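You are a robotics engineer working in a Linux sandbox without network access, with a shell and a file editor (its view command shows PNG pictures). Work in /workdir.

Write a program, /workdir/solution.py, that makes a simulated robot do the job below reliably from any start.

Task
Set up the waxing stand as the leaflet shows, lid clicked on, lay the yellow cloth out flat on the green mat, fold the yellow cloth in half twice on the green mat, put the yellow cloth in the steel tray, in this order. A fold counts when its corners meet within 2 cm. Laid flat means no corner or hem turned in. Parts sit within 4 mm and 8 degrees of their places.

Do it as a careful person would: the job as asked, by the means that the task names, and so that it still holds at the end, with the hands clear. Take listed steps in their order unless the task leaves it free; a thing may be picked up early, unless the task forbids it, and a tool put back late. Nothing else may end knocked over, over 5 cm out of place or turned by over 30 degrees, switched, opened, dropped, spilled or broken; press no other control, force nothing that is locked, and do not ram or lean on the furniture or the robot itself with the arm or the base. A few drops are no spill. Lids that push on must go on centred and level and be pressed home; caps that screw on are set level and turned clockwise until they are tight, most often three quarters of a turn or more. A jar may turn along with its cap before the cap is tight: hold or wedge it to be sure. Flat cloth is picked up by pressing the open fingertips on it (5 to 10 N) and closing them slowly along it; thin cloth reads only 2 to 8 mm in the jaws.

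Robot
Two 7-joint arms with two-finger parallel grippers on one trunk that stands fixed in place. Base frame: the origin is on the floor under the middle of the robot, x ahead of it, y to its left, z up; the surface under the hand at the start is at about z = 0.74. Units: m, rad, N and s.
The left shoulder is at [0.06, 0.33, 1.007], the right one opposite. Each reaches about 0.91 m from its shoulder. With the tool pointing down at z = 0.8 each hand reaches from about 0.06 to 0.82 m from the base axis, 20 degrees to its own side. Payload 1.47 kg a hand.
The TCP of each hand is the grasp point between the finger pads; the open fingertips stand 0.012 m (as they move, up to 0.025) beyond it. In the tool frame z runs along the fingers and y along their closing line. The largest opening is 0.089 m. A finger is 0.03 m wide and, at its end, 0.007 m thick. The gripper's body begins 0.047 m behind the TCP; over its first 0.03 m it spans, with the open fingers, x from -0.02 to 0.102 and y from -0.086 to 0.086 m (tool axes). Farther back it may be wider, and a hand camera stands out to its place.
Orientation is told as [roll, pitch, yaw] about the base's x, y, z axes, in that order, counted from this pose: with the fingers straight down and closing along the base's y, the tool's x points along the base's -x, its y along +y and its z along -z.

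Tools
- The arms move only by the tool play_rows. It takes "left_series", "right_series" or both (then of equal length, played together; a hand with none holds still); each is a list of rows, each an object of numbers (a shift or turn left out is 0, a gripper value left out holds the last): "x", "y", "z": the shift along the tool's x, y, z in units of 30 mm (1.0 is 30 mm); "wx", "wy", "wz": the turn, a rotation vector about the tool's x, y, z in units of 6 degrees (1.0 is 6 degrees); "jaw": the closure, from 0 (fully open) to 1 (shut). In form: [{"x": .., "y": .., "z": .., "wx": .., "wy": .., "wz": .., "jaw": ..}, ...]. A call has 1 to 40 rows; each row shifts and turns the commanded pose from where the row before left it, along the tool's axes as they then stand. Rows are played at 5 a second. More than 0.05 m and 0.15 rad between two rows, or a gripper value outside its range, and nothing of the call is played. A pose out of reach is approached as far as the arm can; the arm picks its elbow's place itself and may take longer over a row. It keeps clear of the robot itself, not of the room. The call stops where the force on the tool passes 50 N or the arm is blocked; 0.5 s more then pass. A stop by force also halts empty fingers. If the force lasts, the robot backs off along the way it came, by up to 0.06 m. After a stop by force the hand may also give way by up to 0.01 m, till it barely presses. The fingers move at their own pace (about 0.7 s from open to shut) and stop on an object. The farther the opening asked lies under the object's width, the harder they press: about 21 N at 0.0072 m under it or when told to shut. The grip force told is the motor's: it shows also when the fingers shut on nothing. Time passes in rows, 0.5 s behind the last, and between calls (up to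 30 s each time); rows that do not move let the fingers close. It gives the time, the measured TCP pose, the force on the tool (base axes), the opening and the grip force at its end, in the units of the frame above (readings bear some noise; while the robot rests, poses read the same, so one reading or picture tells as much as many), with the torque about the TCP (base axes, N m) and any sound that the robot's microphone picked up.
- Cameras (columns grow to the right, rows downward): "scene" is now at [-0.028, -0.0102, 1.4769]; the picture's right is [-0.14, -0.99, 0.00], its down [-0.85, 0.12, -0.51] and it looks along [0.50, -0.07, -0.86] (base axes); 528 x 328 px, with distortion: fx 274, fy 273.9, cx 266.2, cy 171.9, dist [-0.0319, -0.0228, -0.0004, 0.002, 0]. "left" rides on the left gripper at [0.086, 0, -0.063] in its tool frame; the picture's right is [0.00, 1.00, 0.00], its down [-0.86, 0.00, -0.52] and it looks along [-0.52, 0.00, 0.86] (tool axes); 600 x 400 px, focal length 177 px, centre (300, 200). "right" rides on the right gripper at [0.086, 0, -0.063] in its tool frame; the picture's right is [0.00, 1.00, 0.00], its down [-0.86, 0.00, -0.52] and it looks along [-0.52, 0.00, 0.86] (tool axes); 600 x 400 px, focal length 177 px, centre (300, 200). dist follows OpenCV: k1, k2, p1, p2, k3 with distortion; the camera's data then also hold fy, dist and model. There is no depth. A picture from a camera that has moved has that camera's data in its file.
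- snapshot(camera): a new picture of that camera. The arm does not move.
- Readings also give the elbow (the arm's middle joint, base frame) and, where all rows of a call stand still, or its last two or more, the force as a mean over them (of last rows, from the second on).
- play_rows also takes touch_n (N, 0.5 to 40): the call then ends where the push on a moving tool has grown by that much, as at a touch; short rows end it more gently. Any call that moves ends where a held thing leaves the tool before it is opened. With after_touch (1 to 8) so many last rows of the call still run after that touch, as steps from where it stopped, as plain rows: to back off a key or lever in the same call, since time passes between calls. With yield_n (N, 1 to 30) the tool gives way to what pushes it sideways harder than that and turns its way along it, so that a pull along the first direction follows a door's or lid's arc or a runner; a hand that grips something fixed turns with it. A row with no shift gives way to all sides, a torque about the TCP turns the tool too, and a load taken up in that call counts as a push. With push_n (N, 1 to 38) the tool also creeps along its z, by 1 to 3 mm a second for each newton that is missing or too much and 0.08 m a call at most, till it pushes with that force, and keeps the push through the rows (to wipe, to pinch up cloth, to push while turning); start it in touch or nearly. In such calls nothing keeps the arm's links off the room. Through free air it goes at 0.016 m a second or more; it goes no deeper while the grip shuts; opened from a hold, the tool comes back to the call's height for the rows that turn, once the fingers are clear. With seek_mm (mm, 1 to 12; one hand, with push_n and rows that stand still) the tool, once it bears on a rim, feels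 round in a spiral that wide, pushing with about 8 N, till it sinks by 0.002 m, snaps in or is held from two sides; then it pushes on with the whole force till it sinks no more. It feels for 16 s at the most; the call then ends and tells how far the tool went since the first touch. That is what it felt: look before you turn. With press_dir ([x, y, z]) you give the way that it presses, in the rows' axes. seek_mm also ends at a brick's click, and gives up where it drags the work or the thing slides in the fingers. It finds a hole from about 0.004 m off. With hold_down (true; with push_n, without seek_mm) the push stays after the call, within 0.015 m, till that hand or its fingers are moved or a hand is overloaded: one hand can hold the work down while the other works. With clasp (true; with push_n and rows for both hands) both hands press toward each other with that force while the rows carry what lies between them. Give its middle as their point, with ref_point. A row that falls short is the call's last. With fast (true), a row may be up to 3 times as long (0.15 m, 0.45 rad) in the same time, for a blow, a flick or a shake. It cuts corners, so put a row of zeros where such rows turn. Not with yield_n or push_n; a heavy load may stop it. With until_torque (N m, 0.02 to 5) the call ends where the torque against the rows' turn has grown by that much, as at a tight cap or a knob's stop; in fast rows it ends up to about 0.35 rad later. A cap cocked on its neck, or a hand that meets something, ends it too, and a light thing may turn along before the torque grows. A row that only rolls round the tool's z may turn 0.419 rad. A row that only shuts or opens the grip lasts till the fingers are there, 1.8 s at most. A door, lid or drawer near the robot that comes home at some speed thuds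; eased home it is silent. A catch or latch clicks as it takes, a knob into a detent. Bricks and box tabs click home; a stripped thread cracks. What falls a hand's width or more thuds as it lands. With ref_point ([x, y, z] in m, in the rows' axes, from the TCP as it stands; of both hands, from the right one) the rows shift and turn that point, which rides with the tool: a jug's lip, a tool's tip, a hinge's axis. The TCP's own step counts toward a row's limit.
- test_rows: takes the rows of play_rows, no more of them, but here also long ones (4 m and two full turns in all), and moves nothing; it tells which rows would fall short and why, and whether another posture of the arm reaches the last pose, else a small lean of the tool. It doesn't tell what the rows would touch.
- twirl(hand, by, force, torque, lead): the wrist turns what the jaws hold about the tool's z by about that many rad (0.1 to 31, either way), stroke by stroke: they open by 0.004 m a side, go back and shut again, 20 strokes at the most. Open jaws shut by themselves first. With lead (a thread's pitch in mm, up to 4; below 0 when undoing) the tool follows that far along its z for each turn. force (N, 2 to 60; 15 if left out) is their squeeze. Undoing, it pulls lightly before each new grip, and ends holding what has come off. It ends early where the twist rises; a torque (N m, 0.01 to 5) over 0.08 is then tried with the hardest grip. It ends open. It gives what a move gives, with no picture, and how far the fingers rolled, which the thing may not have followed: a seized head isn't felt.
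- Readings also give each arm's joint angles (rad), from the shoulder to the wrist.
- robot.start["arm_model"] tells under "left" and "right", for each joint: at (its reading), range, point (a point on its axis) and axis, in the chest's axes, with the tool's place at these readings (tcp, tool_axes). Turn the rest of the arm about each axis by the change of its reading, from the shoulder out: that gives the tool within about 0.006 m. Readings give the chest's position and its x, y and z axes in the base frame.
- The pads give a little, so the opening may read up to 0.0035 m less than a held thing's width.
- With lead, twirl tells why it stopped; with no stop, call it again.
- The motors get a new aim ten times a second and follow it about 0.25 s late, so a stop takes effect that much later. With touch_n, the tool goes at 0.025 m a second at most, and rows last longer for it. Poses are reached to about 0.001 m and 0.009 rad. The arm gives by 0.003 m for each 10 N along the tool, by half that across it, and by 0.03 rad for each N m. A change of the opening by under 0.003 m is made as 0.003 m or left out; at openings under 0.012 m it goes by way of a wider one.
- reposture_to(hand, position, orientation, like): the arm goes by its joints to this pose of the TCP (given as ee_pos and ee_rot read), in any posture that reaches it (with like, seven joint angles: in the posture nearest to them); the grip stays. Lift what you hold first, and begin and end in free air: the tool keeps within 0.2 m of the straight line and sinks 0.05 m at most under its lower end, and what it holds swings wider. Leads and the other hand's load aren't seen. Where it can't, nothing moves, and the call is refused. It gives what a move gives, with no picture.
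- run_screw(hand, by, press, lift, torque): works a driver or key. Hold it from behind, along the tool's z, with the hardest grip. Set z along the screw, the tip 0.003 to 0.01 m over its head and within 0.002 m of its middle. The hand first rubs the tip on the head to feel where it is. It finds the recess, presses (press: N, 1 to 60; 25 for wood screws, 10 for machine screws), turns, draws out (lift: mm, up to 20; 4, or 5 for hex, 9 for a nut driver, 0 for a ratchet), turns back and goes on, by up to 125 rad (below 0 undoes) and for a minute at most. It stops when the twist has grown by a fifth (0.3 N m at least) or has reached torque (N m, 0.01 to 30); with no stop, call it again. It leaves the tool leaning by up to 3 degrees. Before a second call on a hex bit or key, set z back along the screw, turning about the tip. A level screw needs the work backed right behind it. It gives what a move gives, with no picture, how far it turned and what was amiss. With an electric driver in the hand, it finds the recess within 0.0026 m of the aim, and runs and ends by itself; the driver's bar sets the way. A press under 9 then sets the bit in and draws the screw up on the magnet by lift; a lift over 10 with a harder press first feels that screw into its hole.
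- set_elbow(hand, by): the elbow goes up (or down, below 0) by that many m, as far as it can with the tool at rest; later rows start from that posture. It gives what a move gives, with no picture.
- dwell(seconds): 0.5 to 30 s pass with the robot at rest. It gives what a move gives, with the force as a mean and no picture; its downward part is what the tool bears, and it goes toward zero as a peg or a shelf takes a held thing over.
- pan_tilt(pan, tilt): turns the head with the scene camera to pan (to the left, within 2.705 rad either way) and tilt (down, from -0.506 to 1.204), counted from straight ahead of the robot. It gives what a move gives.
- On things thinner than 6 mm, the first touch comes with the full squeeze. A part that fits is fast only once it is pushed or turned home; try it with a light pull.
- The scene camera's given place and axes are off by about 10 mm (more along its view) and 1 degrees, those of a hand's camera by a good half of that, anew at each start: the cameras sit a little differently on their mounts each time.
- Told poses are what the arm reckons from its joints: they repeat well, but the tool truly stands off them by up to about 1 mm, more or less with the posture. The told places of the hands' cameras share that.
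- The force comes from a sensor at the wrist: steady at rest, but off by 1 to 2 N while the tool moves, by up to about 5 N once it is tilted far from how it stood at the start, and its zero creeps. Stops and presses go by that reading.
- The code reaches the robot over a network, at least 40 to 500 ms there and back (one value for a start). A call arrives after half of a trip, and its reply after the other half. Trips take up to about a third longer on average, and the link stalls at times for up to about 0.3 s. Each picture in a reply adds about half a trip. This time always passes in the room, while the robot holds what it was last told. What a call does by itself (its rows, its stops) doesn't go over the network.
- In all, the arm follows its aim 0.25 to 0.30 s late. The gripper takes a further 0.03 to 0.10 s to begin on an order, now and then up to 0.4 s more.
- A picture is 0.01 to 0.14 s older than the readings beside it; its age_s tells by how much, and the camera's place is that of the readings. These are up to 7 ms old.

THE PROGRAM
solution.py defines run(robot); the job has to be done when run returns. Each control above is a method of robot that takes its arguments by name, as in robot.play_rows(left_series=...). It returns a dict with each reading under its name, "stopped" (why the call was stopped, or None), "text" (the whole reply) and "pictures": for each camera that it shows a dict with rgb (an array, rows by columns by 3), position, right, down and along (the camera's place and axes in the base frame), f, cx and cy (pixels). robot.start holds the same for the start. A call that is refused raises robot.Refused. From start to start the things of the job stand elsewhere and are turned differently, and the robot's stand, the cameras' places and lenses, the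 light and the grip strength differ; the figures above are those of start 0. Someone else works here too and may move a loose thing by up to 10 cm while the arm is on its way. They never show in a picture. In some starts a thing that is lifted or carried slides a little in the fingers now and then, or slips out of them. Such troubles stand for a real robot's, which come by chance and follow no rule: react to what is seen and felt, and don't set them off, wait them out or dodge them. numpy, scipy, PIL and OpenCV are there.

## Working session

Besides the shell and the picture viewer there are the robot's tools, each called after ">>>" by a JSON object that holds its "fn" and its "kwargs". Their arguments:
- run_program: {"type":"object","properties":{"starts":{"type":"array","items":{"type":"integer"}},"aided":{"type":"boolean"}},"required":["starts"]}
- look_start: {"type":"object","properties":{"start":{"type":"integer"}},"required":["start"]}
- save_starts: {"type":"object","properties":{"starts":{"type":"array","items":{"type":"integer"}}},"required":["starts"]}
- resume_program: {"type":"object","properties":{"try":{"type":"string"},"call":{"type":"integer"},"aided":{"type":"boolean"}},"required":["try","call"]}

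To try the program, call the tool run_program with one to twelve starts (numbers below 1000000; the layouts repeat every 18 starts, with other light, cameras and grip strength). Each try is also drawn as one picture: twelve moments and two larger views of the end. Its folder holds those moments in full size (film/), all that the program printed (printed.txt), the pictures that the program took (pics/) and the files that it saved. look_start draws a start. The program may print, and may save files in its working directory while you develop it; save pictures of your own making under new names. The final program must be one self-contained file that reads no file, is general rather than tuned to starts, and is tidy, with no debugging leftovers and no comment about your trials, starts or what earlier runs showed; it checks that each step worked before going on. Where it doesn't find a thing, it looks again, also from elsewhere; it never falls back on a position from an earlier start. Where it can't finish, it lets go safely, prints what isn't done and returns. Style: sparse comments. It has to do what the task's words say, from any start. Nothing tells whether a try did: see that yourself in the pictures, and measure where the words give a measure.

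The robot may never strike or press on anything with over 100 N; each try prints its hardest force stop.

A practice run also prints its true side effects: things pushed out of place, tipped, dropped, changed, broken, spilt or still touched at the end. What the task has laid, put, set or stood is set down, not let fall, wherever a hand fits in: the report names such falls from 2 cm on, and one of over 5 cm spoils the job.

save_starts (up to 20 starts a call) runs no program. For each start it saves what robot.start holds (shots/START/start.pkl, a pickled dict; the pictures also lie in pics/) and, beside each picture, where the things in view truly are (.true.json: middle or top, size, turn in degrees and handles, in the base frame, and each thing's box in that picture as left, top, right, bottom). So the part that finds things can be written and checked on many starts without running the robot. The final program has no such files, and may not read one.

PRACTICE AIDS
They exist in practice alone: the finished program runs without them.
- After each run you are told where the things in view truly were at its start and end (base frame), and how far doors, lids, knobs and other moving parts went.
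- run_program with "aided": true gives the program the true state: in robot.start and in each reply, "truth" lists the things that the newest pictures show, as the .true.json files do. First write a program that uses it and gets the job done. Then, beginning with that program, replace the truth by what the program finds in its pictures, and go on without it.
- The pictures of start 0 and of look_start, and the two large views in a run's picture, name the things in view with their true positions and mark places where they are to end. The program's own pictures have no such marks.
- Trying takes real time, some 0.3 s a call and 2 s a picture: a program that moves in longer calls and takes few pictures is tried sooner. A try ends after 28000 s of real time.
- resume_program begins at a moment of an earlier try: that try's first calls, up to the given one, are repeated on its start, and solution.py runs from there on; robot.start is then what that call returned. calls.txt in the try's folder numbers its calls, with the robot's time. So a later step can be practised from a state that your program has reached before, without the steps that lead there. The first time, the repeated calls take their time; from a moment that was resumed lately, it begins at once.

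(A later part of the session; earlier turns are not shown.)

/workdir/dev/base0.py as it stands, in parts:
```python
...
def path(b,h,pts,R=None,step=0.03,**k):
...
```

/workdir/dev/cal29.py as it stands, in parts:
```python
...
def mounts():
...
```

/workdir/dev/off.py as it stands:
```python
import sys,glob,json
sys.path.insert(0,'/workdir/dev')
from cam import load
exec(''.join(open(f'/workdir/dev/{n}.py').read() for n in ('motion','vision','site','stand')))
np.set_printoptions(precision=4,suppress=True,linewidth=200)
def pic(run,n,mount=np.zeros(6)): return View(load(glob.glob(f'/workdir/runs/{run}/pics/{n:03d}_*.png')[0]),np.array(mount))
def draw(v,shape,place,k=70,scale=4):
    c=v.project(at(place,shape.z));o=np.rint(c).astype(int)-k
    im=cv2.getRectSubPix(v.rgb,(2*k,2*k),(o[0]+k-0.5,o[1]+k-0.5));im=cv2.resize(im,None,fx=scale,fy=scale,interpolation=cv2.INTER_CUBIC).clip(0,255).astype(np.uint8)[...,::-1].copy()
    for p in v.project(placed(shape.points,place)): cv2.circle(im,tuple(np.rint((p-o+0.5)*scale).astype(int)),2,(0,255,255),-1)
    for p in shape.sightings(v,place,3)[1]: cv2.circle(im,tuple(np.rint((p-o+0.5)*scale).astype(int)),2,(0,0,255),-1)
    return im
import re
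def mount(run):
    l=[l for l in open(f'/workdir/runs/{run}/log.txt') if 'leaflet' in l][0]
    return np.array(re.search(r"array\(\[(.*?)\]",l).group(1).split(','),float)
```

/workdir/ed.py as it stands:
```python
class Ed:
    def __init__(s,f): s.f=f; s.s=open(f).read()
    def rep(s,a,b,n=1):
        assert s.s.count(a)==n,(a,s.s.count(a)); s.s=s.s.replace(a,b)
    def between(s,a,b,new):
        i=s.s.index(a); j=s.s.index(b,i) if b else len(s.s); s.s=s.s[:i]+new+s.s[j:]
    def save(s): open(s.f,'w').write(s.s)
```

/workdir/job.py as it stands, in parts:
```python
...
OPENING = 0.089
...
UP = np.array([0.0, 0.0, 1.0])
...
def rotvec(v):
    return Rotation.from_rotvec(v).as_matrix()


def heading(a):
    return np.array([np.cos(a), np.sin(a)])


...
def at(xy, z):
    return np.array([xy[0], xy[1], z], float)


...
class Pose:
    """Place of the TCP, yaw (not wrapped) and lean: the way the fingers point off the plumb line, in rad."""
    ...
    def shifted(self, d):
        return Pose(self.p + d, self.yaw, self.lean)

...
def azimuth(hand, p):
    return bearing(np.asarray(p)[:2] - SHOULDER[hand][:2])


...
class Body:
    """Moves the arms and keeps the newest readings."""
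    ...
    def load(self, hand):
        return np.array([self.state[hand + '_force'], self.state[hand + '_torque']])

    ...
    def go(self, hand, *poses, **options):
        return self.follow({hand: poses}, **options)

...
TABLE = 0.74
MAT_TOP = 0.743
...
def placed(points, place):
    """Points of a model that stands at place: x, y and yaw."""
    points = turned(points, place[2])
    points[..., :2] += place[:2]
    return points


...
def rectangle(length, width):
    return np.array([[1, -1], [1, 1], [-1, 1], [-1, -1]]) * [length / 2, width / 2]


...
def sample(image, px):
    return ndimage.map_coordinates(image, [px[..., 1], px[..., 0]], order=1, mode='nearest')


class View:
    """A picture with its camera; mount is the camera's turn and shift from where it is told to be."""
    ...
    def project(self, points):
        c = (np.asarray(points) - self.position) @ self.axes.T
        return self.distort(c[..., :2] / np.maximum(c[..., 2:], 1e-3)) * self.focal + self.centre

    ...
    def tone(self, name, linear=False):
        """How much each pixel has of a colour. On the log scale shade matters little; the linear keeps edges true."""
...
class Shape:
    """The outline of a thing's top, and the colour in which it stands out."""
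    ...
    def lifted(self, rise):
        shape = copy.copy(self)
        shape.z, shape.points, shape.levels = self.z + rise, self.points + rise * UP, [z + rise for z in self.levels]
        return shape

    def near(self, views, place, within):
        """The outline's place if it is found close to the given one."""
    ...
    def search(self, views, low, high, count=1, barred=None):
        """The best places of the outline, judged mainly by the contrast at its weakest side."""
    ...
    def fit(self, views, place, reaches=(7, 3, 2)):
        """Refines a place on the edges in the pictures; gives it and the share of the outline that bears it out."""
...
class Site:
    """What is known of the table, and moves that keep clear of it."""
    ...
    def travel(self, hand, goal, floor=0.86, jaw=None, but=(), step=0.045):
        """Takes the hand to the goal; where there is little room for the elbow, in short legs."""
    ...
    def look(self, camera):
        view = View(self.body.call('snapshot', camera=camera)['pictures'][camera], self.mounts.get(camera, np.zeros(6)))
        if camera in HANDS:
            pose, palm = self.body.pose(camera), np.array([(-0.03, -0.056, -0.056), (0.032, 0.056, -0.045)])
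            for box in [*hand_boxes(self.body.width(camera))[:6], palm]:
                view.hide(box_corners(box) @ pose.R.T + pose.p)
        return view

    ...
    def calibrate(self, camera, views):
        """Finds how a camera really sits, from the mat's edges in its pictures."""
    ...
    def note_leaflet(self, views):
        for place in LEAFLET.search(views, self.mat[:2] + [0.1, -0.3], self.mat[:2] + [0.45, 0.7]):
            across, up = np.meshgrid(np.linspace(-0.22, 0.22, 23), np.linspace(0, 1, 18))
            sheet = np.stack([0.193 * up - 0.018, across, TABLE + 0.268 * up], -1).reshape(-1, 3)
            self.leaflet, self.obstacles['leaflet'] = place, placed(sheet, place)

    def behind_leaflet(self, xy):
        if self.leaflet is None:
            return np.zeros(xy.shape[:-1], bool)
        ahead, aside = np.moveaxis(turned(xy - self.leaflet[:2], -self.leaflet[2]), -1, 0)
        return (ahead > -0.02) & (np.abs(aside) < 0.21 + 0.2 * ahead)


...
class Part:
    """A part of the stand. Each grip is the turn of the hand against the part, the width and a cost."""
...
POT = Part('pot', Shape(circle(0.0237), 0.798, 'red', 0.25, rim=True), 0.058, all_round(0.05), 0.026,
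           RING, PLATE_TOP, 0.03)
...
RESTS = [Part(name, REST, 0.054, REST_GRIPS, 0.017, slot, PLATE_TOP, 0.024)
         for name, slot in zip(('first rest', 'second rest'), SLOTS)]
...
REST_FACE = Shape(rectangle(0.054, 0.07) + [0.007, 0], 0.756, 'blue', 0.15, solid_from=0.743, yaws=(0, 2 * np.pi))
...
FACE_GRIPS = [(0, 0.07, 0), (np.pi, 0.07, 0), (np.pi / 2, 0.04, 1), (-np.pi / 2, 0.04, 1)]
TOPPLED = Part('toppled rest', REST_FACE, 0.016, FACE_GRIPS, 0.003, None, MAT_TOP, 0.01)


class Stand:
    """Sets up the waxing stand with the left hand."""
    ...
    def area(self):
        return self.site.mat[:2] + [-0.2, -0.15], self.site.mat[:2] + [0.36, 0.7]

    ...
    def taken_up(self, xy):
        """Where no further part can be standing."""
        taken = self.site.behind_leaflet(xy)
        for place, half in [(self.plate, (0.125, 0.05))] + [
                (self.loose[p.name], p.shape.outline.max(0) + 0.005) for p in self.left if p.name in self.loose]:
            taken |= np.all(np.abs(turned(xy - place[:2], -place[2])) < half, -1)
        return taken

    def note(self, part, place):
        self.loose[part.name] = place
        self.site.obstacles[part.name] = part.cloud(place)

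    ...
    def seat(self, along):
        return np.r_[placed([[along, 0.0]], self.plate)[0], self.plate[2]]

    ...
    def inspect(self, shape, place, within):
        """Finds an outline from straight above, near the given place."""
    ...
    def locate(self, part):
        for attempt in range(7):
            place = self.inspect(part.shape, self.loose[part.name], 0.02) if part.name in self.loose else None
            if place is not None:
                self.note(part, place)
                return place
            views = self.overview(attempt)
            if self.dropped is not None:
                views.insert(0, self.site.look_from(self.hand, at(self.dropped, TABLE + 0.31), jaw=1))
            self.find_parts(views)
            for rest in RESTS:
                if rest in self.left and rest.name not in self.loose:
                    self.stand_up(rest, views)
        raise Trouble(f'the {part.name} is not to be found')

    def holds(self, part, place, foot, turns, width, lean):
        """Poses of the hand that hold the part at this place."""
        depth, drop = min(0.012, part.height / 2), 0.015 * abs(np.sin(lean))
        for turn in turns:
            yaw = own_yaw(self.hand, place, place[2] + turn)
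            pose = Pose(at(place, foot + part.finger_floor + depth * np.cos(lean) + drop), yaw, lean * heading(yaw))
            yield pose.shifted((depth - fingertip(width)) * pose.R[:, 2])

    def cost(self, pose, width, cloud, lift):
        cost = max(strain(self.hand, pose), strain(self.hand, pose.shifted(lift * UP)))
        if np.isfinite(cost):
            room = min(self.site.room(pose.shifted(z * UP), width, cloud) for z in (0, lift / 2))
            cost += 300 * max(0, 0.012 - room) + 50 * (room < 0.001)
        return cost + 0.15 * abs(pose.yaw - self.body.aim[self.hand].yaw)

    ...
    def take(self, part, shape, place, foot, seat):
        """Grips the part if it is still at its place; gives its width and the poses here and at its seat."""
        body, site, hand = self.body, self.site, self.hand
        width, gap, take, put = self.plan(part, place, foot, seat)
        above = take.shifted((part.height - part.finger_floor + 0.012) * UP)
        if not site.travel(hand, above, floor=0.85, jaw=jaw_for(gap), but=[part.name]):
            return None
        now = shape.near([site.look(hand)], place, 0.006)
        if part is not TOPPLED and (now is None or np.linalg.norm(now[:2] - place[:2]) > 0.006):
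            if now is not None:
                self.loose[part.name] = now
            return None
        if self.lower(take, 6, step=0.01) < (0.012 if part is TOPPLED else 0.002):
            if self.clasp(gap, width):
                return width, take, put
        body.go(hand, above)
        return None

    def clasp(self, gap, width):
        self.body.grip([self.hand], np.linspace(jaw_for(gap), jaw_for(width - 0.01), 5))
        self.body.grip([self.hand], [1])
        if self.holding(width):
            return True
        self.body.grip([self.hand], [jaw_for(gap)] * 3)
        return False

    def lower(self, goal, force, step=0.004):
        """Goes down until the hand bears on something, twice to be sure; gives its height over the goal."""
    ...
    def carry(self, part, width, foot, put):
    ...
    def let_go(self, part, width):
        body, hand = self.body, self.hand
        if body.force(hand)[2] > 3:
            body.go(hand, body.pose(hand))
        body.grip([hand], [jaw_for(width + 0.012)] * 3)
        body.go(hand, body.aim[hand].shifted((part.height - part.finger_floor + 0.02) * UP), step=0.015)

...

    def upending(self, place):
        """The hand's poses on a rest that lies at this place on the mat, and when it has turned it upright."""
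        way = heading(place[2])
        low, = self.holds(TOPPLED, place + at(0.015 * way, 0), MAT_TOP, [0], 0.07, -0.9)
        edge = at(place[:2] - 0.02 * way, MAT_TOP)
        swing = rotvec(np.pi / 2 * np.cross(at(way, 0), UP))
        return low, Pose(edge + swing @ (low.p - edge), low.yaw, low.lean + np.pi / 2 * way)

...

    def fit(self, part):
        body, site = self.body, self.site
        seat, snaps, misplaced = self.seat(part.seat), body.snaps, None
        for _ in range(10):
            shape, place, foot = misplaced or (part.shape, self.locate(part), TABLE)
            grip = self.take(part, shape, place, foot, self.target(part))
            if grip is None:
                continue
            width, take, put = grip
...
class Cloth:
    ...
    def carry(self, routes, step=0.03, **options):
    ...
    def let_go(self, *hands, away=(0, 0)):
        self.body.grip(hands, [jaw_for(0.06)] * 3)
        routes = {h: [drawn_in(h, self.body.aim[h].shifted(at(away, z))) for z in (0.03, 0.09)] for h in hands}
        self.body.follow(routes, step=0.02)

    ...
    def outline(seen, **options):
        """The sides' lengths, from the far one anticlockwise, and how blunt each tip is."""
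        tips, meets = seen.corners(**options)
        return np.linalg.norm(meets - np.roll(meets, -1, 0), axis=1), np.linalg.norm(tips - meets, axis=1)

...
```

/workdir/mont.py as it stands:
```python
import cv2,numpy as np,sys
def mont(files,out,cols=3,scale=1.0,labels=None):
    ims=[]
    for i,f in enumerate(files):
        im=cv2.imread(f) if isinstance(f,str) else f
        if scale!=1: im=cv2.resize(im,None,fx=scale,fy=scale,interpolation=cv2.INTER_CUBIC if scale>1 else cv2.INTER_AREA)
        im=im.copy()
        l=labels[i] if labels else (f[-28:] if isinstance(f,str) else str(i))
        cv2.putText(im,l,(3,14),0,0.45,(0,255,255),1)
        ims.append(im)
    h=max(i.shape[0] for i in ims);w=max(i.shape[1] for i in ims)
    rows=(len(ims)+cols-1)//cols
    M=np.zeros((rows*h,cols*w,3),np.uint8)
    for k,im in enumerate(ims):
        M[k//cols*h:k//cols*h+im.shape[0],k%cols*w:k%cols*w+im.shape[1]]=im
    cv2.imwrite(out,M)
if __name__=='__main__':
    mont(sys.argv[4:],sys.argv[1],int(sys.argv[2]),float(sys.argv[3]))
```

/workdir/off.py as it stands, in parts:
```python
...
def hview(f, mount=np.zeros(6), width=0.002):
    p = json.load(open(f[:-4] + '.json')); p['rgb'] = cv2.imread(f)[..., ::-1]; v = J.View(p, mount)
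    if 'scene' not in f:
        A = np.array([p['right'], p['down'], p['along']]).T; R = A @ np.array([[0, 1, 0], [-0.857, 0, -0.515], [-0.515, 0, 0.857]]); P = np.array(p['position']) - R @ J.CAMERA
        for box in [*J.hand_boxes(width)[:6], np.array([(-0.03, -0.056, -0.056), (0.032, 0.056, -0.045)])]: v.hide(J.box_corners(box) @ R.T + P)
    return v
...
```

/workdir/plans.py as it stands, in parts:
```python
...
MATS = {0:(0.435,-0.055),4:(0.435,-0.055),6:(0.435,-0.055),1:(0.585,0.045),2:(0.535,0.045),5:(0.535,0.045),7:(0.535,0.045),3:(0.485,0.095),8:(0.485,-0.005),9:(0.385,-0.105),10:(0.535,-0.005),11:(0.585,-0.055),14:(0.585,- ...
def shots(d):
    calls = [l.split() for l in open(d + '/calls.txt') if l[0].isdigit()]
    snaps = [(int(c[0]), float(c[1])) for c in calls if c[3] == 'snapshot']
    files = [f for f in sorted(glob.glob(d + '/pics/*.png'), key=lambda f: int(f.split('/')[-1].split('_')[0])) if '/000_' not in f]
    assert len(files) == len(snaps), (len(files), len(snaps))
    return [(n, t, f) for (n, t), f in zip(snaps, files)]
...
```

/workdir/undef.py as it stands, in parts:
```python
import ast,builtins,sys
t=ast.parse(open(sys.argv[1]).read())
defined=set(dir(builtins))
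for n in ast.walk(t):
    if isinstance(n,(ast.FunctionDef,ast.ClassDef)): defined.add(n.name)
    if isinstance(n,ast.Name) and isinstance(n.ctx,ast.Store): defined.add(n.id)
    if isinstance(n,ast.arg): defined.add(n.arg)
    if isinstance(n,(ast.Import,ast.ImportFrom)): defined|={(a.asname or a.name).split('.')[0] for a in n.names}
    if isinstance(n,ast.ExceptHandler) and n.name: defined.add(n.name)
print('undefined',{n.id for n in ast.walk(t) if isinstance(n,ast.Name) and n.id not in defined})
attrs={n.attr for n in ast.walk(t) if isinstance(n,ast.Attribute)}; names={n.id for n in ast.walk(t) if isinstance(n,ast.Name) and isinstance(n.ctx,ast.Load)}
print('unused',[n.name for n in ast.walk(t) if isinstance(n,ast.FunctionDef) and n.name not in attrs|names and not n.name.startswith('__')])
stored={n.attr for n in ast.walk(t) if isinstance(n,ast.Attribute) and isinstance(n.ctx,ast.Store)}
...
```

View /workdir/m.png

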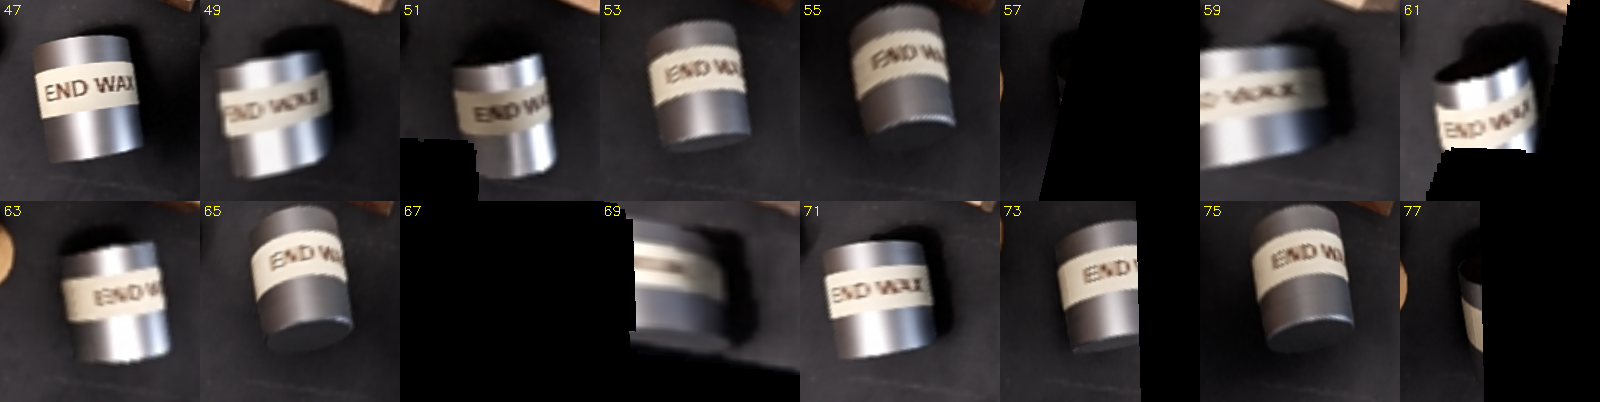

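```bash
cd /workdir; cat > edit23.py <<'EOF'
from ed import Ed
e = Ed('job.py')
e.rep("""TOPPLED = Part('toppled rest', REST_FACE, 0.016, FACE_GRIPS, 0.003, None, MAT_TOP, 0.01)
""", """POT_SIDE = Shape(rectangle(0.056, 0.044), 0.776, 'bright', 0.45, cell=0.003)
TOPPLED = dict.fromkeys(RESTS, Part('toppled rest', REST_FACE, 0.016, FACE_GRIPS, 0.003, None, MAT_TOP, 0.01))
TOPPLED[POT] = Part('toppled pot', POT_SIDE, 0.05, [(0, 0.05, 0), (np.pi, 0.05, 0)], 0.008, None, MAT_TOP, 0.01)
""")
e.rep("""            for rest in RESTS:
                if rest in self.left and rest.name not in self.loose:
                    self.stand_up(rest, views)
""", """            for missing in TOPPLED:
                if missing in self.left and missing.name not in self.loose:
                    self.stand_up(missing, views)
""")
e.rep("""        now = shape.near([site.look(hand)], place, 0.006)
        if part is not TOPPLED and (now is None""", """        now, toppled = shape.near([site.look(hand)], place, 0.006), part in TOPPLED.values()
        if not toppled and (now is None""")
e.rep("(0.012 if part is TOPPLED else 0.002)", "(0.012 if toppled else 0.002)")
e.between("    def upending(self, place):", "    def fit(self, part):", '''    def upending(self, lying, place):
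        """The hand's poses on a part that lies at this place on the mat, and when it has turned it upright."""
        way = heading(place[2])
        low, = self.holds(lying, place + at(0.015 * way, 0), MAT_TOP, [0], lying.grips[0][1], -0.9)
        edge = at(place[:2] + lying.shape.outline[:, 0].min() * way, MAT_TOP)
        swing = rotvec(np.pi / 2 * np.cross(at(way, 0), UP))
        return low, Pose(edge + swing @ (low.p - edge), low.yaw, low.lean + np.pi / 2 * way)

    def inspect_toppled(self, part, guess, foot):
        """The place of a toppled part, turned toward its top; the pot's label is nearer to that end."""
        place = self.inspect(TOPPLED[part].shape.lifted(foot - TABLE), guess, 0.02)
        if place is None or part is not POT:
            return place
        view, band = self.site.look(self.hand), np.linspace([0.013, -0.012, foot + 0.049], [0.013, 0.012, foot + 0.049])
        return max(place, place + [0, 0, np.pi],
                   key=lambda p: sample(view.tone('warm'), view.project(placed(band, p))).mean())

    def find_toppled(self, part, views):
        """The place of a toppled part, and the level that it lies on."""
        def barred(xy):
            seated = [np.linalg.norm(xy - self.seat(r.seat)[:2], axis=-1) < 0.04 for r in RESTS if r not in self.left]
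            return np.any(seated + [self.taken_up(xy) if part is POT else self.site.behind_leaflet(xy)], 0)

        for chosen in (views[:1], views):
            for guess in TOPPLED[part].shape.search(chosen, *self.area(), 2, barred):
                for foot in (TABLE, 0.75, 0.76):
                    place = self.inspect_toppled(part, guess, foot)
                    if place is not None:
                        return place, foot
        return None, None

    def stand_up(self, part, views):
        """Lays a toppled part on the mat, where the hand has room to lean, and turns it upright there."""
        body, site, hand = self.body, self.site, self.hand
        lying, cloud = TOPPLED[part], site.cloud()
        spots = [np.r_[xy, azimuth(hand, xy) + np.pi + turn] for turn in (0, 0.5, -0.5, 1, -1, 1.5, -1.5)
                 for xy in placed([[x, y] for x in (-0.12, 0, 0.12) for y in (-0.06, 0.03, 0.12)], site.mat)]
        costs = [sum(self.cost(p, OPENING, cloud, 0.03) for p in self.upending(lying, s)) for s in spots]
        spot = spots[np.argmin(costs + 0.02 * np.arange(len(spots)))]
        place, foot = self.find_toppled(part, views)
        grip = None if place is None else self.take(lying, lying.shape.lifted(foot - TABLE), place, foot, spot)
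        if grip is None or not self.carry(lying, grip[0], foot, grip[2]):
            return
        self.lower(grip[2].shifted(-0.01 * UP), 4)
        self.let_go(lying, grip[0])
        self.dropped, place = spot[:2], self.inspect_toppled(part, spot, MAT_TOP)
        place, width = spot if place is None else place, lying.grips[0][1]
        low, high = self.upending(lying, place)
        arrived = site.travel(hand, low.shifted((lying.height + 0.014) * UP), jaw=0)
        if arrived and self.lower(low, 6) < 0.003 and self.clasp(OPENING, width):
            body.go(hand, low.shifted(0.03 * UP), high.shifted(0.03 * UP), step=0.015, rest=2)
            self.lower(high.shifted(-0.005 * UP), 4)
            self.note(part, place + at((lying.shape.outline[:, 0].min() - lying.height / 2) * heading(place[2]), 0))
        self.let_go(part, width + 0.007)

''')
e.save()
EOF
python3 edit23.py; python3 undef.py job.py; awk 'length>120{print FNR": "$0}' job.py
cat job.py > solution.py; cat >> solution.py <<'EOF'


def run(robot):
    site = Site(Body(robot))
    import pickle
    site.mounts, site.mat, views = pickle.load(open('/workdir/pot.pkl', 'rb'))
    stand = Stand(site); stand.plate = np.array([0.42, 0.28, -np.pi / 2]); stand.dropped = np.array([0.57, 0.29])
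    site.note_leaflet([View(*v) for v in views])
    for name in ('inspect_toppled', 'take', 'carry', 'lower', 'clasp', 'set_in', 'locate'):
        def wrapped(*a, f=getattr(stand, name), name=name, **k):
            r = f(*a, **k); print(round(site.body.state['clock']), name, r if name != 'take' else r and r[0], site.body.width('left'), site.body.aim['left'].p.round(3), site.body.aim['left'].lean.round(2)); return r
        setattr(stand, name, wrapped)
    stand.fit(POT)
EOF
python3 - <<'EOF'
import sys; sys.path.insert(0, '/workdir')
import off, plans, numpy as np, pickle, json, cv2
J = off.J; S = plans.shots('runs/123_start174'); site = J.Site(None); site.mat = np.r_[plans.MATS[174 % 18], 0]
L = [s for s in S if 'left' in s[2]]; site.calibrate('left', [off.hview(s[2]) for s in L[:8]])
pickle.dump((site.mounts, site.mat, [(dict(json.load(open(s[2][:-4] + '.json')), rgb=cv2.imread(s[2])[..., ::-1].copy()), site.mounts['left']) for s in L[4:8]]), open('pot.pkl', 'wb'))
EOF
```

```text
undefined set()
unused ['run']
self attrs set()
```

>>> {"fn": "resume_program", "kwargs": {"try": "runs/123_start174", "call": 47}}

```text
start 174: the program crashed; ended at 364 s after 140 calls; force stops 9, the hardest at 80 N; side effects: none; picture: runs/124_start174/film.png
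truly, at the start (base frame, m): wax pot middle [0.582, 0.282, 0.769], turned 9.0 degrees; felt dauber middle [0.607, 0.411, 0.777], turned -156.0 degrees; billet rest middle [0.574, 0.196, 0.767], turned 105.0 degrees; billet rest middle [0.786, 0.067, 0.767], turned 92.0 degrees; sample billet middle [0.707, 0.271, 0.752], turned -21.0 degrees; pot lid middle [0.728, 0.413, 0.748], turned -49.0 degrees; yellow cloth middle [0.616, -0.408, 0.763], its own corners [[0.575, -0.395, 0.745], [0.622, -0.512, 0.774], [0.632, -0.426, 0.775], [0.647, -0.272, 0.741]], 28% lying open; green mat top [0.535, -0.055, 0.743], turned -90.0 degrees; wax tray top [0.592, -0.426, 0.744], turned -53.0 degrees; steel tray middle [0.592, -0.426, 0.752], turned -53.0 degrees
truly, at the end (base frame, m): wax pot middle [0.419, 0.365, 0.777], turned 136.0 degrees; felt dauber middle [0.607, 0.411, 0.777], turned -156.0 degrees; billet rest middle [0.574, 0.196, 0.767], turned 105.0 degrees; billet rest middle [0.786, 0.067, 0.767], turned 92.0 degrees; sample billet middle [0.707, 0.271, 0.752], turned -21.0 degrees; pot lid middle [0.728, 0.413, 0.748], turned -49.0 degrees; yellow cloth middle [0.616, -0.408, 0.763], its own corners [[0.575, -0.395, 0.745], [0.622, -0.512, 0.774], [0.632, -0.426, 0.775], [0.647, -0.272, 0.741]], 28% lying open; green mat top [0.535, -0.055, 0.743], turned -90.0 degrees; wax tray top [0.592, -0.426, 0.744], turned -53.0 degrees; steel tray middle [0.592, -0.426, 0.752], turned -53.0 degrees
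454300339505449 0.0716 [0.579 0.33  0.771] [0. 0.]
140 clasp True 0.0497 [0.579 0.33  0.771] [0. 0.]
140 take 0.05 0.0497 [0.579 0.33  0.771] [0. 0.]
146 carry True 0.0497 [0.415 0.065 0.802] [ 0. -0.]
149 lower 0.010645430033950576 0.0497 [0.415 0.065 0.774] [0. 0.]
154 inspect_toppled [0.42087751 0.06236359 2.99378881] 0.0884 [0.33  0.077 0.876] [0. 0.]
162 lower 0.0007056288409792444 0.0884 [0.398 0.066 0.777] [ 0.89 -0.13]
165 clasp True 0.0501 [0.398 0.066 0.777] [ 0.89 -0.13]
171 lower 0.001275655944121934 0.0501 [0.482 0.053 0.789] [-0.66  0.1 ]
178 locate [ 0.47348897  0.05359651 -0.3577029 ] 0.0888 [0.388 0.067 0.895] [0. 0.]
184 lower 0.0014454300339505899 0.072 [0.473 0.054 0.789] [ 0. -0.]
187 clasp True 0.0501 [0.473 0.054 0.789] [ 0. -0.]
187 take 0.05 0.0501 [0.473 0.054 0.789] [ 0. -0.]
193 carry True 0.0501 [0.42  0.365 0.845] [ 0. -0.]
197 lower 0.0034454300339505917 0.0501 [0.42  0.365 0.795] [ 0.01 -0.  ]
197 set_in True 0.0501 [0.42  0.365 0.795] [ 0.01 -0.  ]
226 inspect_toppled None 0.0888 [0.467 0.62  0.88 ] [-0.02  0.03]
228 inspect_toppled None 0.0884 [0.47  0.627 0.879] [-0.01  0.1 ]
229 inspect_toppled None 0.0888 [0.468 0.623 0.88 ] [-0.02  0.04]
293 inspect_toppled None 0.0888 [0.465 0.613 0.885] [-0.01  0.01]
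294 inspect_toppled None 0.0888 [0.468 0.622 0.88 ] [-0.02  0.06]
296 inspect_toppled None 0.0888 [0.471 0.624 0.881] [-0.01  0.05]
361 inspect_toppled None 0.0888 [0.463 0.612 0.886] [-0.  0.]
362 inspect_toppled None 0.0888 [0.467 0.619 0.881] [-0.01  0.04]
364 inspect_toppled None 0.0888 [0.468 0.624 0.881] [-0.01  0.06]
Traceback (most recent call last):
  File "solution.py", line 1906, in run
    stand.fit(POT)
    ~~~~~~~~~^^^^^
  File "solution.py", line 1012, in fit
    shape, place, foot = misplaced or (part.shape, self.locate(part), TABLE)
                                                   ~~~~~~~~~~~^^^^^^
  File "solution.py", line 1904, in wrapped
    r = f(*a, **k); print(round(site.body.state['clock']), name, r if name != 'take' else r and r[0], site.body.width('left'), site.body.aim['left'].p.round(3), site.body.aim['left'].lean.round(2)); return r
  File "solution.py", line 822, in locate
    raise Trouble(f'the {part.name} is not to be found')
<run_path>.Trouble: the pot is not to be found
```

```bash
cd /workdir; d=runs/124_start174; head -30 $d/printed.txt | cut -c1-150; python3 - <<'EOF'
import sys; sys.path.insert(0, '/workdir')
import glob, json
from mont import mont
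fs = sorted(glob.glob('/workdir/runs/124_start174/pics/*left.png'))
P = [(f, json.load(open(f[:-4] + '.json'))['position']) for f in fs]
for f, p in P: print(f[-13:-9], p, end='; ')
i = [k for k, (f, p) in enumerate(P) if abs(p[0] - 0.42) < 0.02 and abs(p[1] - 0.365) < 0.02 and k > 4][-1]
mont([P[k][0] for k in range(i - 4, i + 2)], 'm.png', 2, 1)
EOF
```

```text
123 inspect_toppled None 0.0888 [0.571 0.247 0.873] [0. 0.]
125 inspect_toppled None 0.0888 [0.571 0.247 0.883] [0. 0.]
127 inspect_toppled None 0.0888 [0.571 0.247 0.893] [0. 0.]
129 inspect_toppled [0.57852924 0.33008181 0.14100968] 0.0888 [0.571 0.247 0.873] [0. 0.]
136 lower 0.0008454300339505449 0.0716 [0.579 0.33  0.771] [0. 0.]
140 clasp True 0.0497 [0.579 0.33  0.771] [0. 0.]
140 take 0.05 0.0497 [0.579 0.33  0.771] [0. 0.]
146 carry True 0.0497 [0.415 0.065 0.802] [ 0. -0.]
149 lower 0.010645430033950576 0.0497 [0.415 0.065 0.774] [0. 0.]
154 inspect_toppled [0.42087751 0.06236359 2.99378881] 0.0884 [0.33  0.077 0.876] [0. 0.]
162 lower 0.0007056288409792444 0.0884 [0.398 0.066 0.777] [ 0.89 -0.13]
165 clasp True 0.0501 [0.398 0.066 0.777] [ 0.89 -0.13]
171 lower 0.001275655944121934 0.0501 [0.482 0.053 0.789] [-0.66  0.1 ]
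178 locate [ 0.47348897  0.05359651 -0.3577029 ] 0.0888 [0.388 0.067 0.895] [0. 0.]
184 lower 0.0014454300339505899 0.072 [0.473 0.054 0.789] [ 0. -0.]
187 clasp True 0.0501 [0.473 0.054 0.789] [ 0. -0.]
187 take 0.05 0.0501 [0.473 0.054 0.789] [ 0. -0.]
193 carry True 0.0501 [0.42  0.365 0.845] [ 0. -0.]
197 lower 0.0034454300339505917 0.0501 [0.42  0.365 0.795] [ 0.01 -0.  ]
197 set_in True 0.0501 [0.42  0.365 0.795] [ 0.01 -0.  ]
226 inspect_toppled None 0.0888 [0.467 0.62  0.88 ] [-0.02  0.03]
228 inspect_toppled None 0.0884 [0.47  0.627 0.879] [-0.01  0.1 ]
229 inspect_toppled None 0.0888 [0.468 0.623 0.88 ] [-0.02  0.04]
293 inspect_toppled None 0.0888 [0.465 0.613 0.885] [-0.01  0.01]
294 inspect_toppled None 0.0888 [0.468 0.622 0.88 ] [-0.02  0.06]
296 inspect_toppled None 0.0888 [0.471 0.624 0.881] [-0.01  0.05]
361 inspect_toppled None 0.0888 [0.463 0.612 0.886] [-0.  0.]
362 inspect_toppled None 0.0888 [0.467 0.619 0.881] [-0.01  0.04]
364 inspect_toppled None 0.0888 [0.468 0.624 0.881] [-0.01  0.06]
Traceback (most recent call last):
/060 [0.5829, 0.2835, 0.9584]; /063 [0.6537, 0.1652, 1.0505]; /065 [0.6553, 0.365, 1.0511]; /068 [0.5048, 0.325, 1.0508]; /070 [0.5696, 0.2896, 1.0504]; /073 [0.6944, 0.3901, 0.9594]; /075 [0.6166, 0.0049, 1.0499]; /078 [0.7155, 0.2453, 1.051]; /080 [0.5853, 0.445, 1.0508]; /083 [0.5699, 0.2905, 1.0507]; /085 [0.5808, 0.3325, 0.9366]; /088 [0.5817, 0.3324, 0.9465]; /090 [0.5811, 0.3325, 0.9565]; /092 [0.5809, 0.3323, 0.9371]; /093 [0.5809, 0.3323, 0.9371]; /096 [0.6639, 0.3423, 0.889]; /109 [0.4154, 0.0656, 0.9389]; /110 [0.4154, 0.0656, 0.9389]; /124 [0.4741, 0.0556, 0.9585]; /126 [0.5603, 0.0461, 0.8972]; /139 [0.4208, 0.3659, 0.9664]; /141 [0.6551, 0.166, 1.0494]; /144 [0.6558, 0.3658, 1.05]; /146 [0.5055, 0.3256, 1.05]; /148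 [0.4161, 0.0655, 1.05]; /151 [0.4311, 0.5403, 0.9418]; /153 [0.4396, 0.5407, 0.935]; /155 [0.4384, 0.5406, 0.9418]; /157 [0.5916, 0.0075, 1.0767]; /160 [0.7157, 0.2454, 1.0507]; /162 [0.5859, 0.4454, 1.0513]; /164 [0.4155, 0.0654, 1.05]; /167 [0.4857, -0.055, 1.0489]; /169 [0.5858, 0.1953, 1.0502]; /171 [0.5055, 0.3947, 1.0505]; /173 [0.4164, 0.0649, 1.05]; /176 [0.6567, 0.1649, 1.0496]; /178 [0.6564, 0.3652, 1.0512]; /180 [0.5065, 0.325, 1.0509]; /182 [0.4165, 0.0654, 1.0503]; /185 [0.423, 0.538, 0.9484]; /187 [0.432, 0.5406, 0.9398]; /189 [0.437, 0.5421, 0.9413]; /191 [0.6058, 0.0056, 1.0608]; /194 [0.7153, 0.2461, 1.051]; /197 [0.5843, 0.4456, 1.0516]; /199 [0.4154, 0.0652, 1.0508]; /201 [0.4864, -0.055, 1.0507]; /204 [0.5853, 0.1956, 1.0511]; /206 [0.5048, 0.3951, 1.051]; /208 [0.4155, 0.0649, 1.0515]; /210 [0.6557, 0.1651, 1.0506]; /212 [0.6556, 0.3651, 1.051]; /215 [0.5054, 0.325, 1.0511]; /217 [0.4167, 0.0647, 1.0509]; /219 [0.4212, 0.5376, 0.9491]; /221 [0.429, 0.5396, 0.9426]; /223 [0.4352, 0.5413, 0.9403]; 
```

View /workdir/m.png

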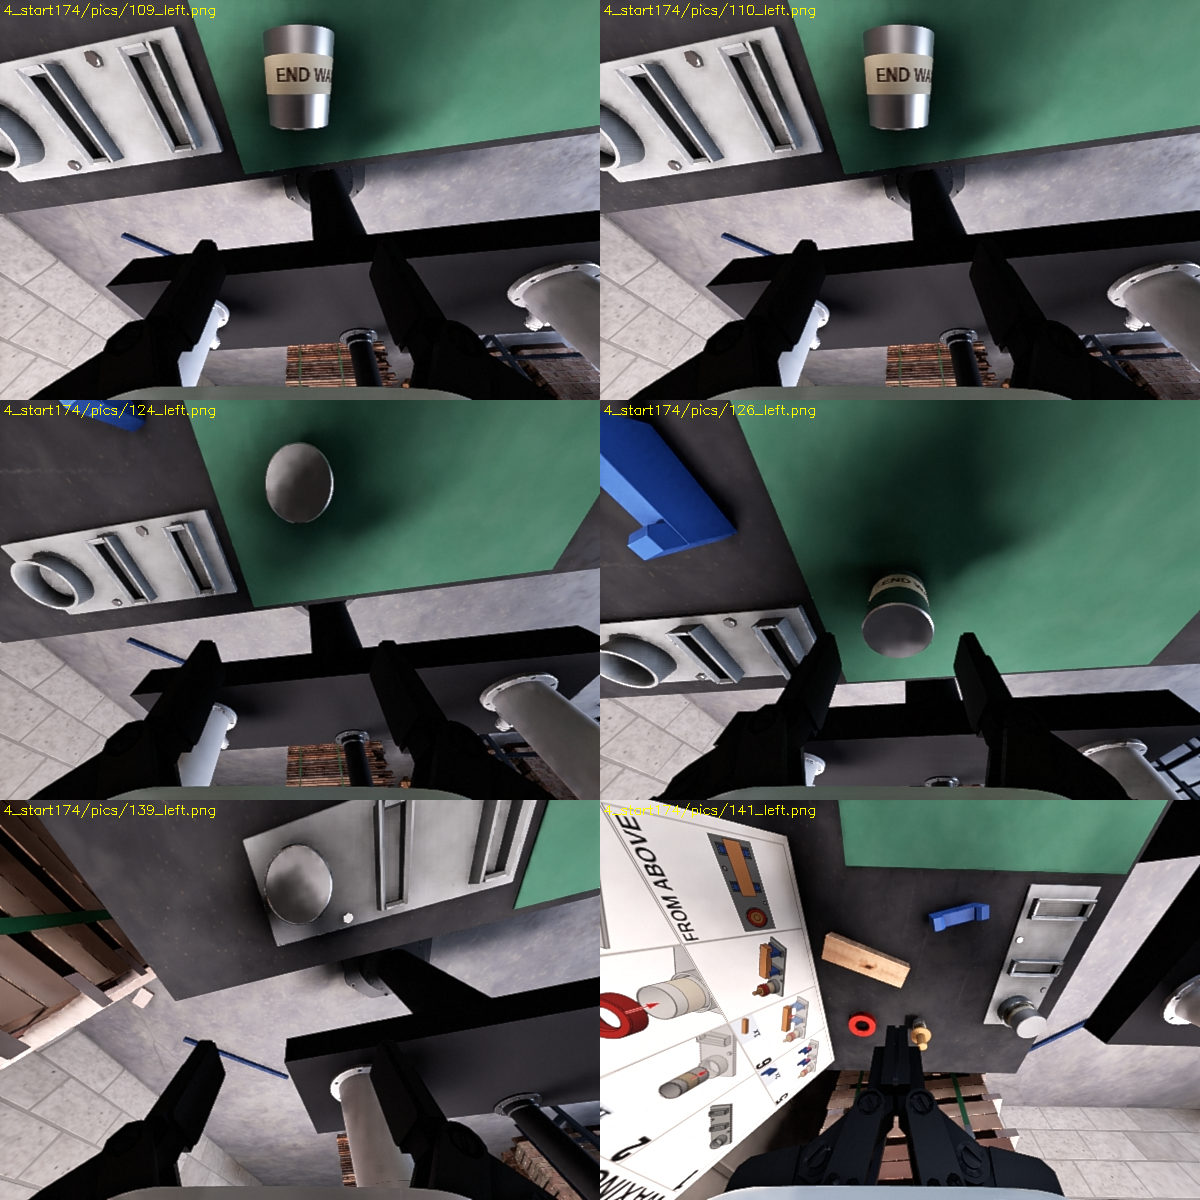

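```bash
cd /workdir && wc -l job.py && grep -n "TOPPLED\|POT_SIDE\|def area\|def inspect_toppled\|def find_toppled\|def stand_up\|def upending\|dropped" job.py
```

```text
1893 job.py
703:POT_SIDE = Shape(rectangle(0.056, 0.044), 0.776, 'bright', 0.45, cell=0.003)
704:TOPPLED = dict.fromkeys(RESTS, Part('toppled rest', REST_FACE, 0.016, FACE_GRIPS, 0.003, None, MAT_TOP, 0.01))
705:TOPPLED[POT] = Part('toppled pot', POT_SIDE, 0.05, [(0, 0.05, 0), (np.pi, 0.05, 0)], 0.008, None, MAT_TOP, 0.01)
714:        self.plate = self.dropped = None
727:    def area(self):
816:            if self.dropped is not None:
817:                views.insert(0, self.site.look_from(self.hand, at(self.dropped, TABLE + 0.31), jaw=1))
819:            for missing in TOPPLED:
867:        now, toppled = shape.near([site.look(hand)], place, 0.006), part in TOPPLED.values()
910:            self.dropped = self.body.aim[self.hand].p[:2]
953:    def upending(self, lying, place):
961:    def inspect_toppled(self, part, guess, foot):
963:        place = self.inspect(TOPPLED[part].shape.lifted(foot - TABLE), guess, 0.02)
970:    def find_toppled(self, part, views):
977:            for guess in TOPPLED[part].shape.search(chosen, *self.area(), 2, barred):
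984:    def stand_up(self, part, views):
987:        lying, cloud = TOPPLED[part], site.cloud()
998:        self.dropped, place = spot[:2], self.inspect_toppled(part, spot, MAT_TOP)
```

```bash
cd /workdir && diff job_v1.py job.py
```

```text
703c703,705
< TOPPLED = Part('toppled rest', REST_FACE, 0.016, FACE_GRIPS, 0.003, None, MAT_TOP, 0.01)
---
> POT_SIDE = Shape(rectangle(0.056, 0.044), 0.776, 'bright', 0.45, cell=0.003)
> TOPPLED = dict.fromkeys(RESTS, Part('toppled rest', REST_FACE, 0.016, FACE_GRIPS, 0.003, None, MAT_TOP, 0.01))
> TOPPLED[POT] = Part('toppled pot', POT_SIDE, 0.05, [(0, 0.05, 0), (np.pi, 0.05, 0)], 0.008, None, MAT_TOP, 0.01)
817,819c819,821
<             for rest in RESTS:
<                 if rest in self.left and rest.name not in self.loose:
<                     self.stand_up(rest, views)
---
>             for missing in TOPPLED:
>                 if missing in self.left and missing.name not in self.loose:
>                     self.stand_up(missing, views)
865,866c867,868
<         now = shape.near([site.look(hand)], place, 0.006)
<         if part is not TOPPLED and (now is None or np.linalg.norm(now[:2] - place[:2]) > 0.006):
---
>         now, toppled = shape.near([site.look(hand)], place, 0.006), part in TOPPLED.values()
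>         if not toppled and (now is None or np.linalg.norm(now[:2] - place[:2]) > 0.006):
870c872
<         if self.lower(take, 6, step=0.01) < (0.012 if part is TOPPLED else 0.002):
---
>         if self.lower(take, 6, step=0.01) < (0.012 if toppled else 0.002):
951,952c953,954
<     def upending(self, place):
<         """The hand's poses on a rest that lies at this place on the mat, and when it has turned it upright."""
---
>     def upending(self, lying, place):
>         """The hand's poses on a part that lies at this place on the mat, and when it has turned it upright."""
954,955c956,957
<         low, = self.holds(TOPPLED, place + at(0.015 * way, 0), MAT_TOP, [0], 0.07, -0.9)
<         edge = at(place[:2] - 0.02 * way, MAT_TOP)
---
>         low, = self.holds(lying, place + at(0.015 * way, 0), MAT_TOP, [0], lying.grips[0][1], -0.9)
>         edge = at(place[:2] + lying.shape.outline[:, 0].min() * way, MAT_TOP)
959,960c961,971
<     def find_toppled(self, views):
<         """The place of a rest that lies on its face, and the level that it lies on."""
---
>     def inspect_toppled(self, part, guess, foot):
>         """The place of a toppled part, turned toward its top; the pot's label is nearer to that end."""
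>         place = self.inspect(TOPPLED[part].shape.lifted(foot - TABLE), guess, 0.02)
>         if place is None or part is not POT:
>             return place
>         view, band = self.site.look(self.hand), np.linspace([0.013, -0.012, foot + 0.049], [0.013, 0.012, foot + 0.049])
>         return max(place, place + [0, 0, np.pi],
>                    key=lambda p: sample(view.tone('warm'), view.project(placed(band, p))).mean())
> 
>     def find_toppled(self, part, views):
>         """The place of a toppled part, and the level that it lies on."""
963c974
<             return np.any(seated + [self.site.behind_leaflet(xy)], 0)
---
>             return np.any(seated + [self.taken_up(xy) if part is POT else self.site.behind_leaflet(xy)], 0)
966c977
<             for guess in REST_FACE.search(chosen, *self.area(), 2, barred):
---
>             for guess in TOPPLED[part].shape.search(chosen, *self.area(), 2, barred):
968c979
<                     place = self.inspect(REST_FACE.lifted(foot - TABLE), guess, 0.015)
---
>                     place = self.inspect_toppled(part, guess, foot)
973,974c984,985
<     def stand_up(self, rest, views):
<         """Lays a toppled rest on the mat, where the hand has room to lean, and turns it upright there."""
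---
>     def stand_up(self, part, views):
>         """Lays a toppled part on the mat, where the hand has room to lean, and turns it upright there."""
976c987
<         cloud = site.cloud()
---
>         lying, cloud = TOPPLED[part], site.cloud()
979c990
<         costs = [sum(self.cost(p, OPENING, cloud, 0.03) for p in self.upending(s)) for s in spots]
---
>         costs = [sum(self.cost(p, OPENING, cloud, 0.03) for p in self.upending(lying, s)) for s in spots]
981,983c992,994
<         place, foot = self.find_toppled(views)
<         grip = None if place is None else self.take(TOPPLED, REST_FACE.lifted(foot - TABLE), place, foot, spot)
<         if grip is None or not self.carry(TOPPLED, grip[0], foot, grip[2]):
---
>         place, foot = self.find_toppled(part, views)
>         grip = None if place is None else self.take(lying, lying.shape.lifted(foot - TABLE), place, foot, spot)
>         if grip is None or not self.carry(lying, grip[0], foot, grip[2]):
986,992c997,1002
<         self.let_go(TOPPLED, grip[0])
<         self.dropped, place = spot[:2], self.inspect(TOPPLED.seated, spot, 0.02)
<         if place is None:
<             return
<         low, high = self.upending(place)
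<         arrived = site.travel(hand, low.shifted(0.03 * UP), jaw=0)
<         if arrived and self.lower(low, 6) < 0.003 and self.clasp(OPENING, 0.07):
---
>         self.let_go(lying, grip[0])
>         self.dropped, place = spot[:2], self.inspect_toppled(part, spot, MAT_TOP)
>         place, width = spot if place is None else place, lying.grips[0][1]
>         low, high = self.upending(lying, place)
>         arrived = site.travel(hand, low.shifted((lying.height + 0.014) * UP), jaw=0)
>         if arrived and self.lower(low, 6) < 0.003 and self.clasp(OPENING, width):
995,996c1005,1006
<             self.note(rest, place - at(0.028 * heading(place[2]), 0))
<         self.let_go(rest, 0.077)
---
>             self.note(part, place + at((lying.shape.outline[:, 0].min() - lying.height / 2) * heading(place[2]), 0))
>         self.let_go(part, width + 0.007)
1044c1054
< TIME_LIMIT = 1200
---
> TIME_LIMIT = 1750
1419c1429
<     def take_corner(self):
---
>     def take_tail(self):
1511c1521
<     def open_up(self, regrip):
---
>     def open_up(self, seen, first):
1515c1525,1530
<         inward = self.take_corner() if regrip else self.take_tip()
---
>         if not seen:
>             inward = self.take_tip()
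>         elif first and 0.23 < seen.share < 0.33:  # folded twice: its corners lie at the near left
>             inward = self.take_tip((-1, 1))
>         else:
>             inward = self.take_tail()
1619,1620c1634,1640
<             if not any(max(abs(a - b) - (0.0135 if h == near else 0.019), CLOTH - width - 0.016 - a - b) > self.slack
<                        for h, (a, b) in lengths.items()):
---
>             faults = []
>             for hand, (a, b) in lengths.items():
>                 gathered = CLOTH - a - b
>                 faults += [abs(a - b) - (0.0135 if hand == near else 0.019), gathered - width - 0.016]
>                 if near and hand != near:
>                     faults.append(0.013 - gathered)
>             if not any(fault > self.slack for fault in faults):
1764c1784,1785
<         return small and -0.015 < over.min() and over.max() < 0.0155 + self.slack
---
>         most = np.array([0.0155, 0.0135 + 0.002 * times, 0.0155, 0.0155]) + self.slack
>         return small and -0.015 < over.min() and all(over < most)
1767,1768d1787
<         if self.body.state['clock'] > TIME_LIMIT:
<             raise Trouble('the cloth takes too long')
1798a1818,1819
>             if self.body.state['clock'] > TIME_LIMIT:
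>                 break
1804c1825
<                 laid, held, passes = self.attempt(self.open_up, bool(seen)), self.end, 0
---
>                 laid, held, passes = self.attempt(self.open_up, seen, held is None), self.end, 0
1807c1828
<         raise Trouble('the cloth could not be laid out flat')
---
>         raise Trouble('the cloth could not be laid out flat in time')
1833c1854
<         for _ in range(5):
---
>         for _ in range(7):
1839c1860
<             self.slack += 0.001
---
>             self.slack += 0.0007
```

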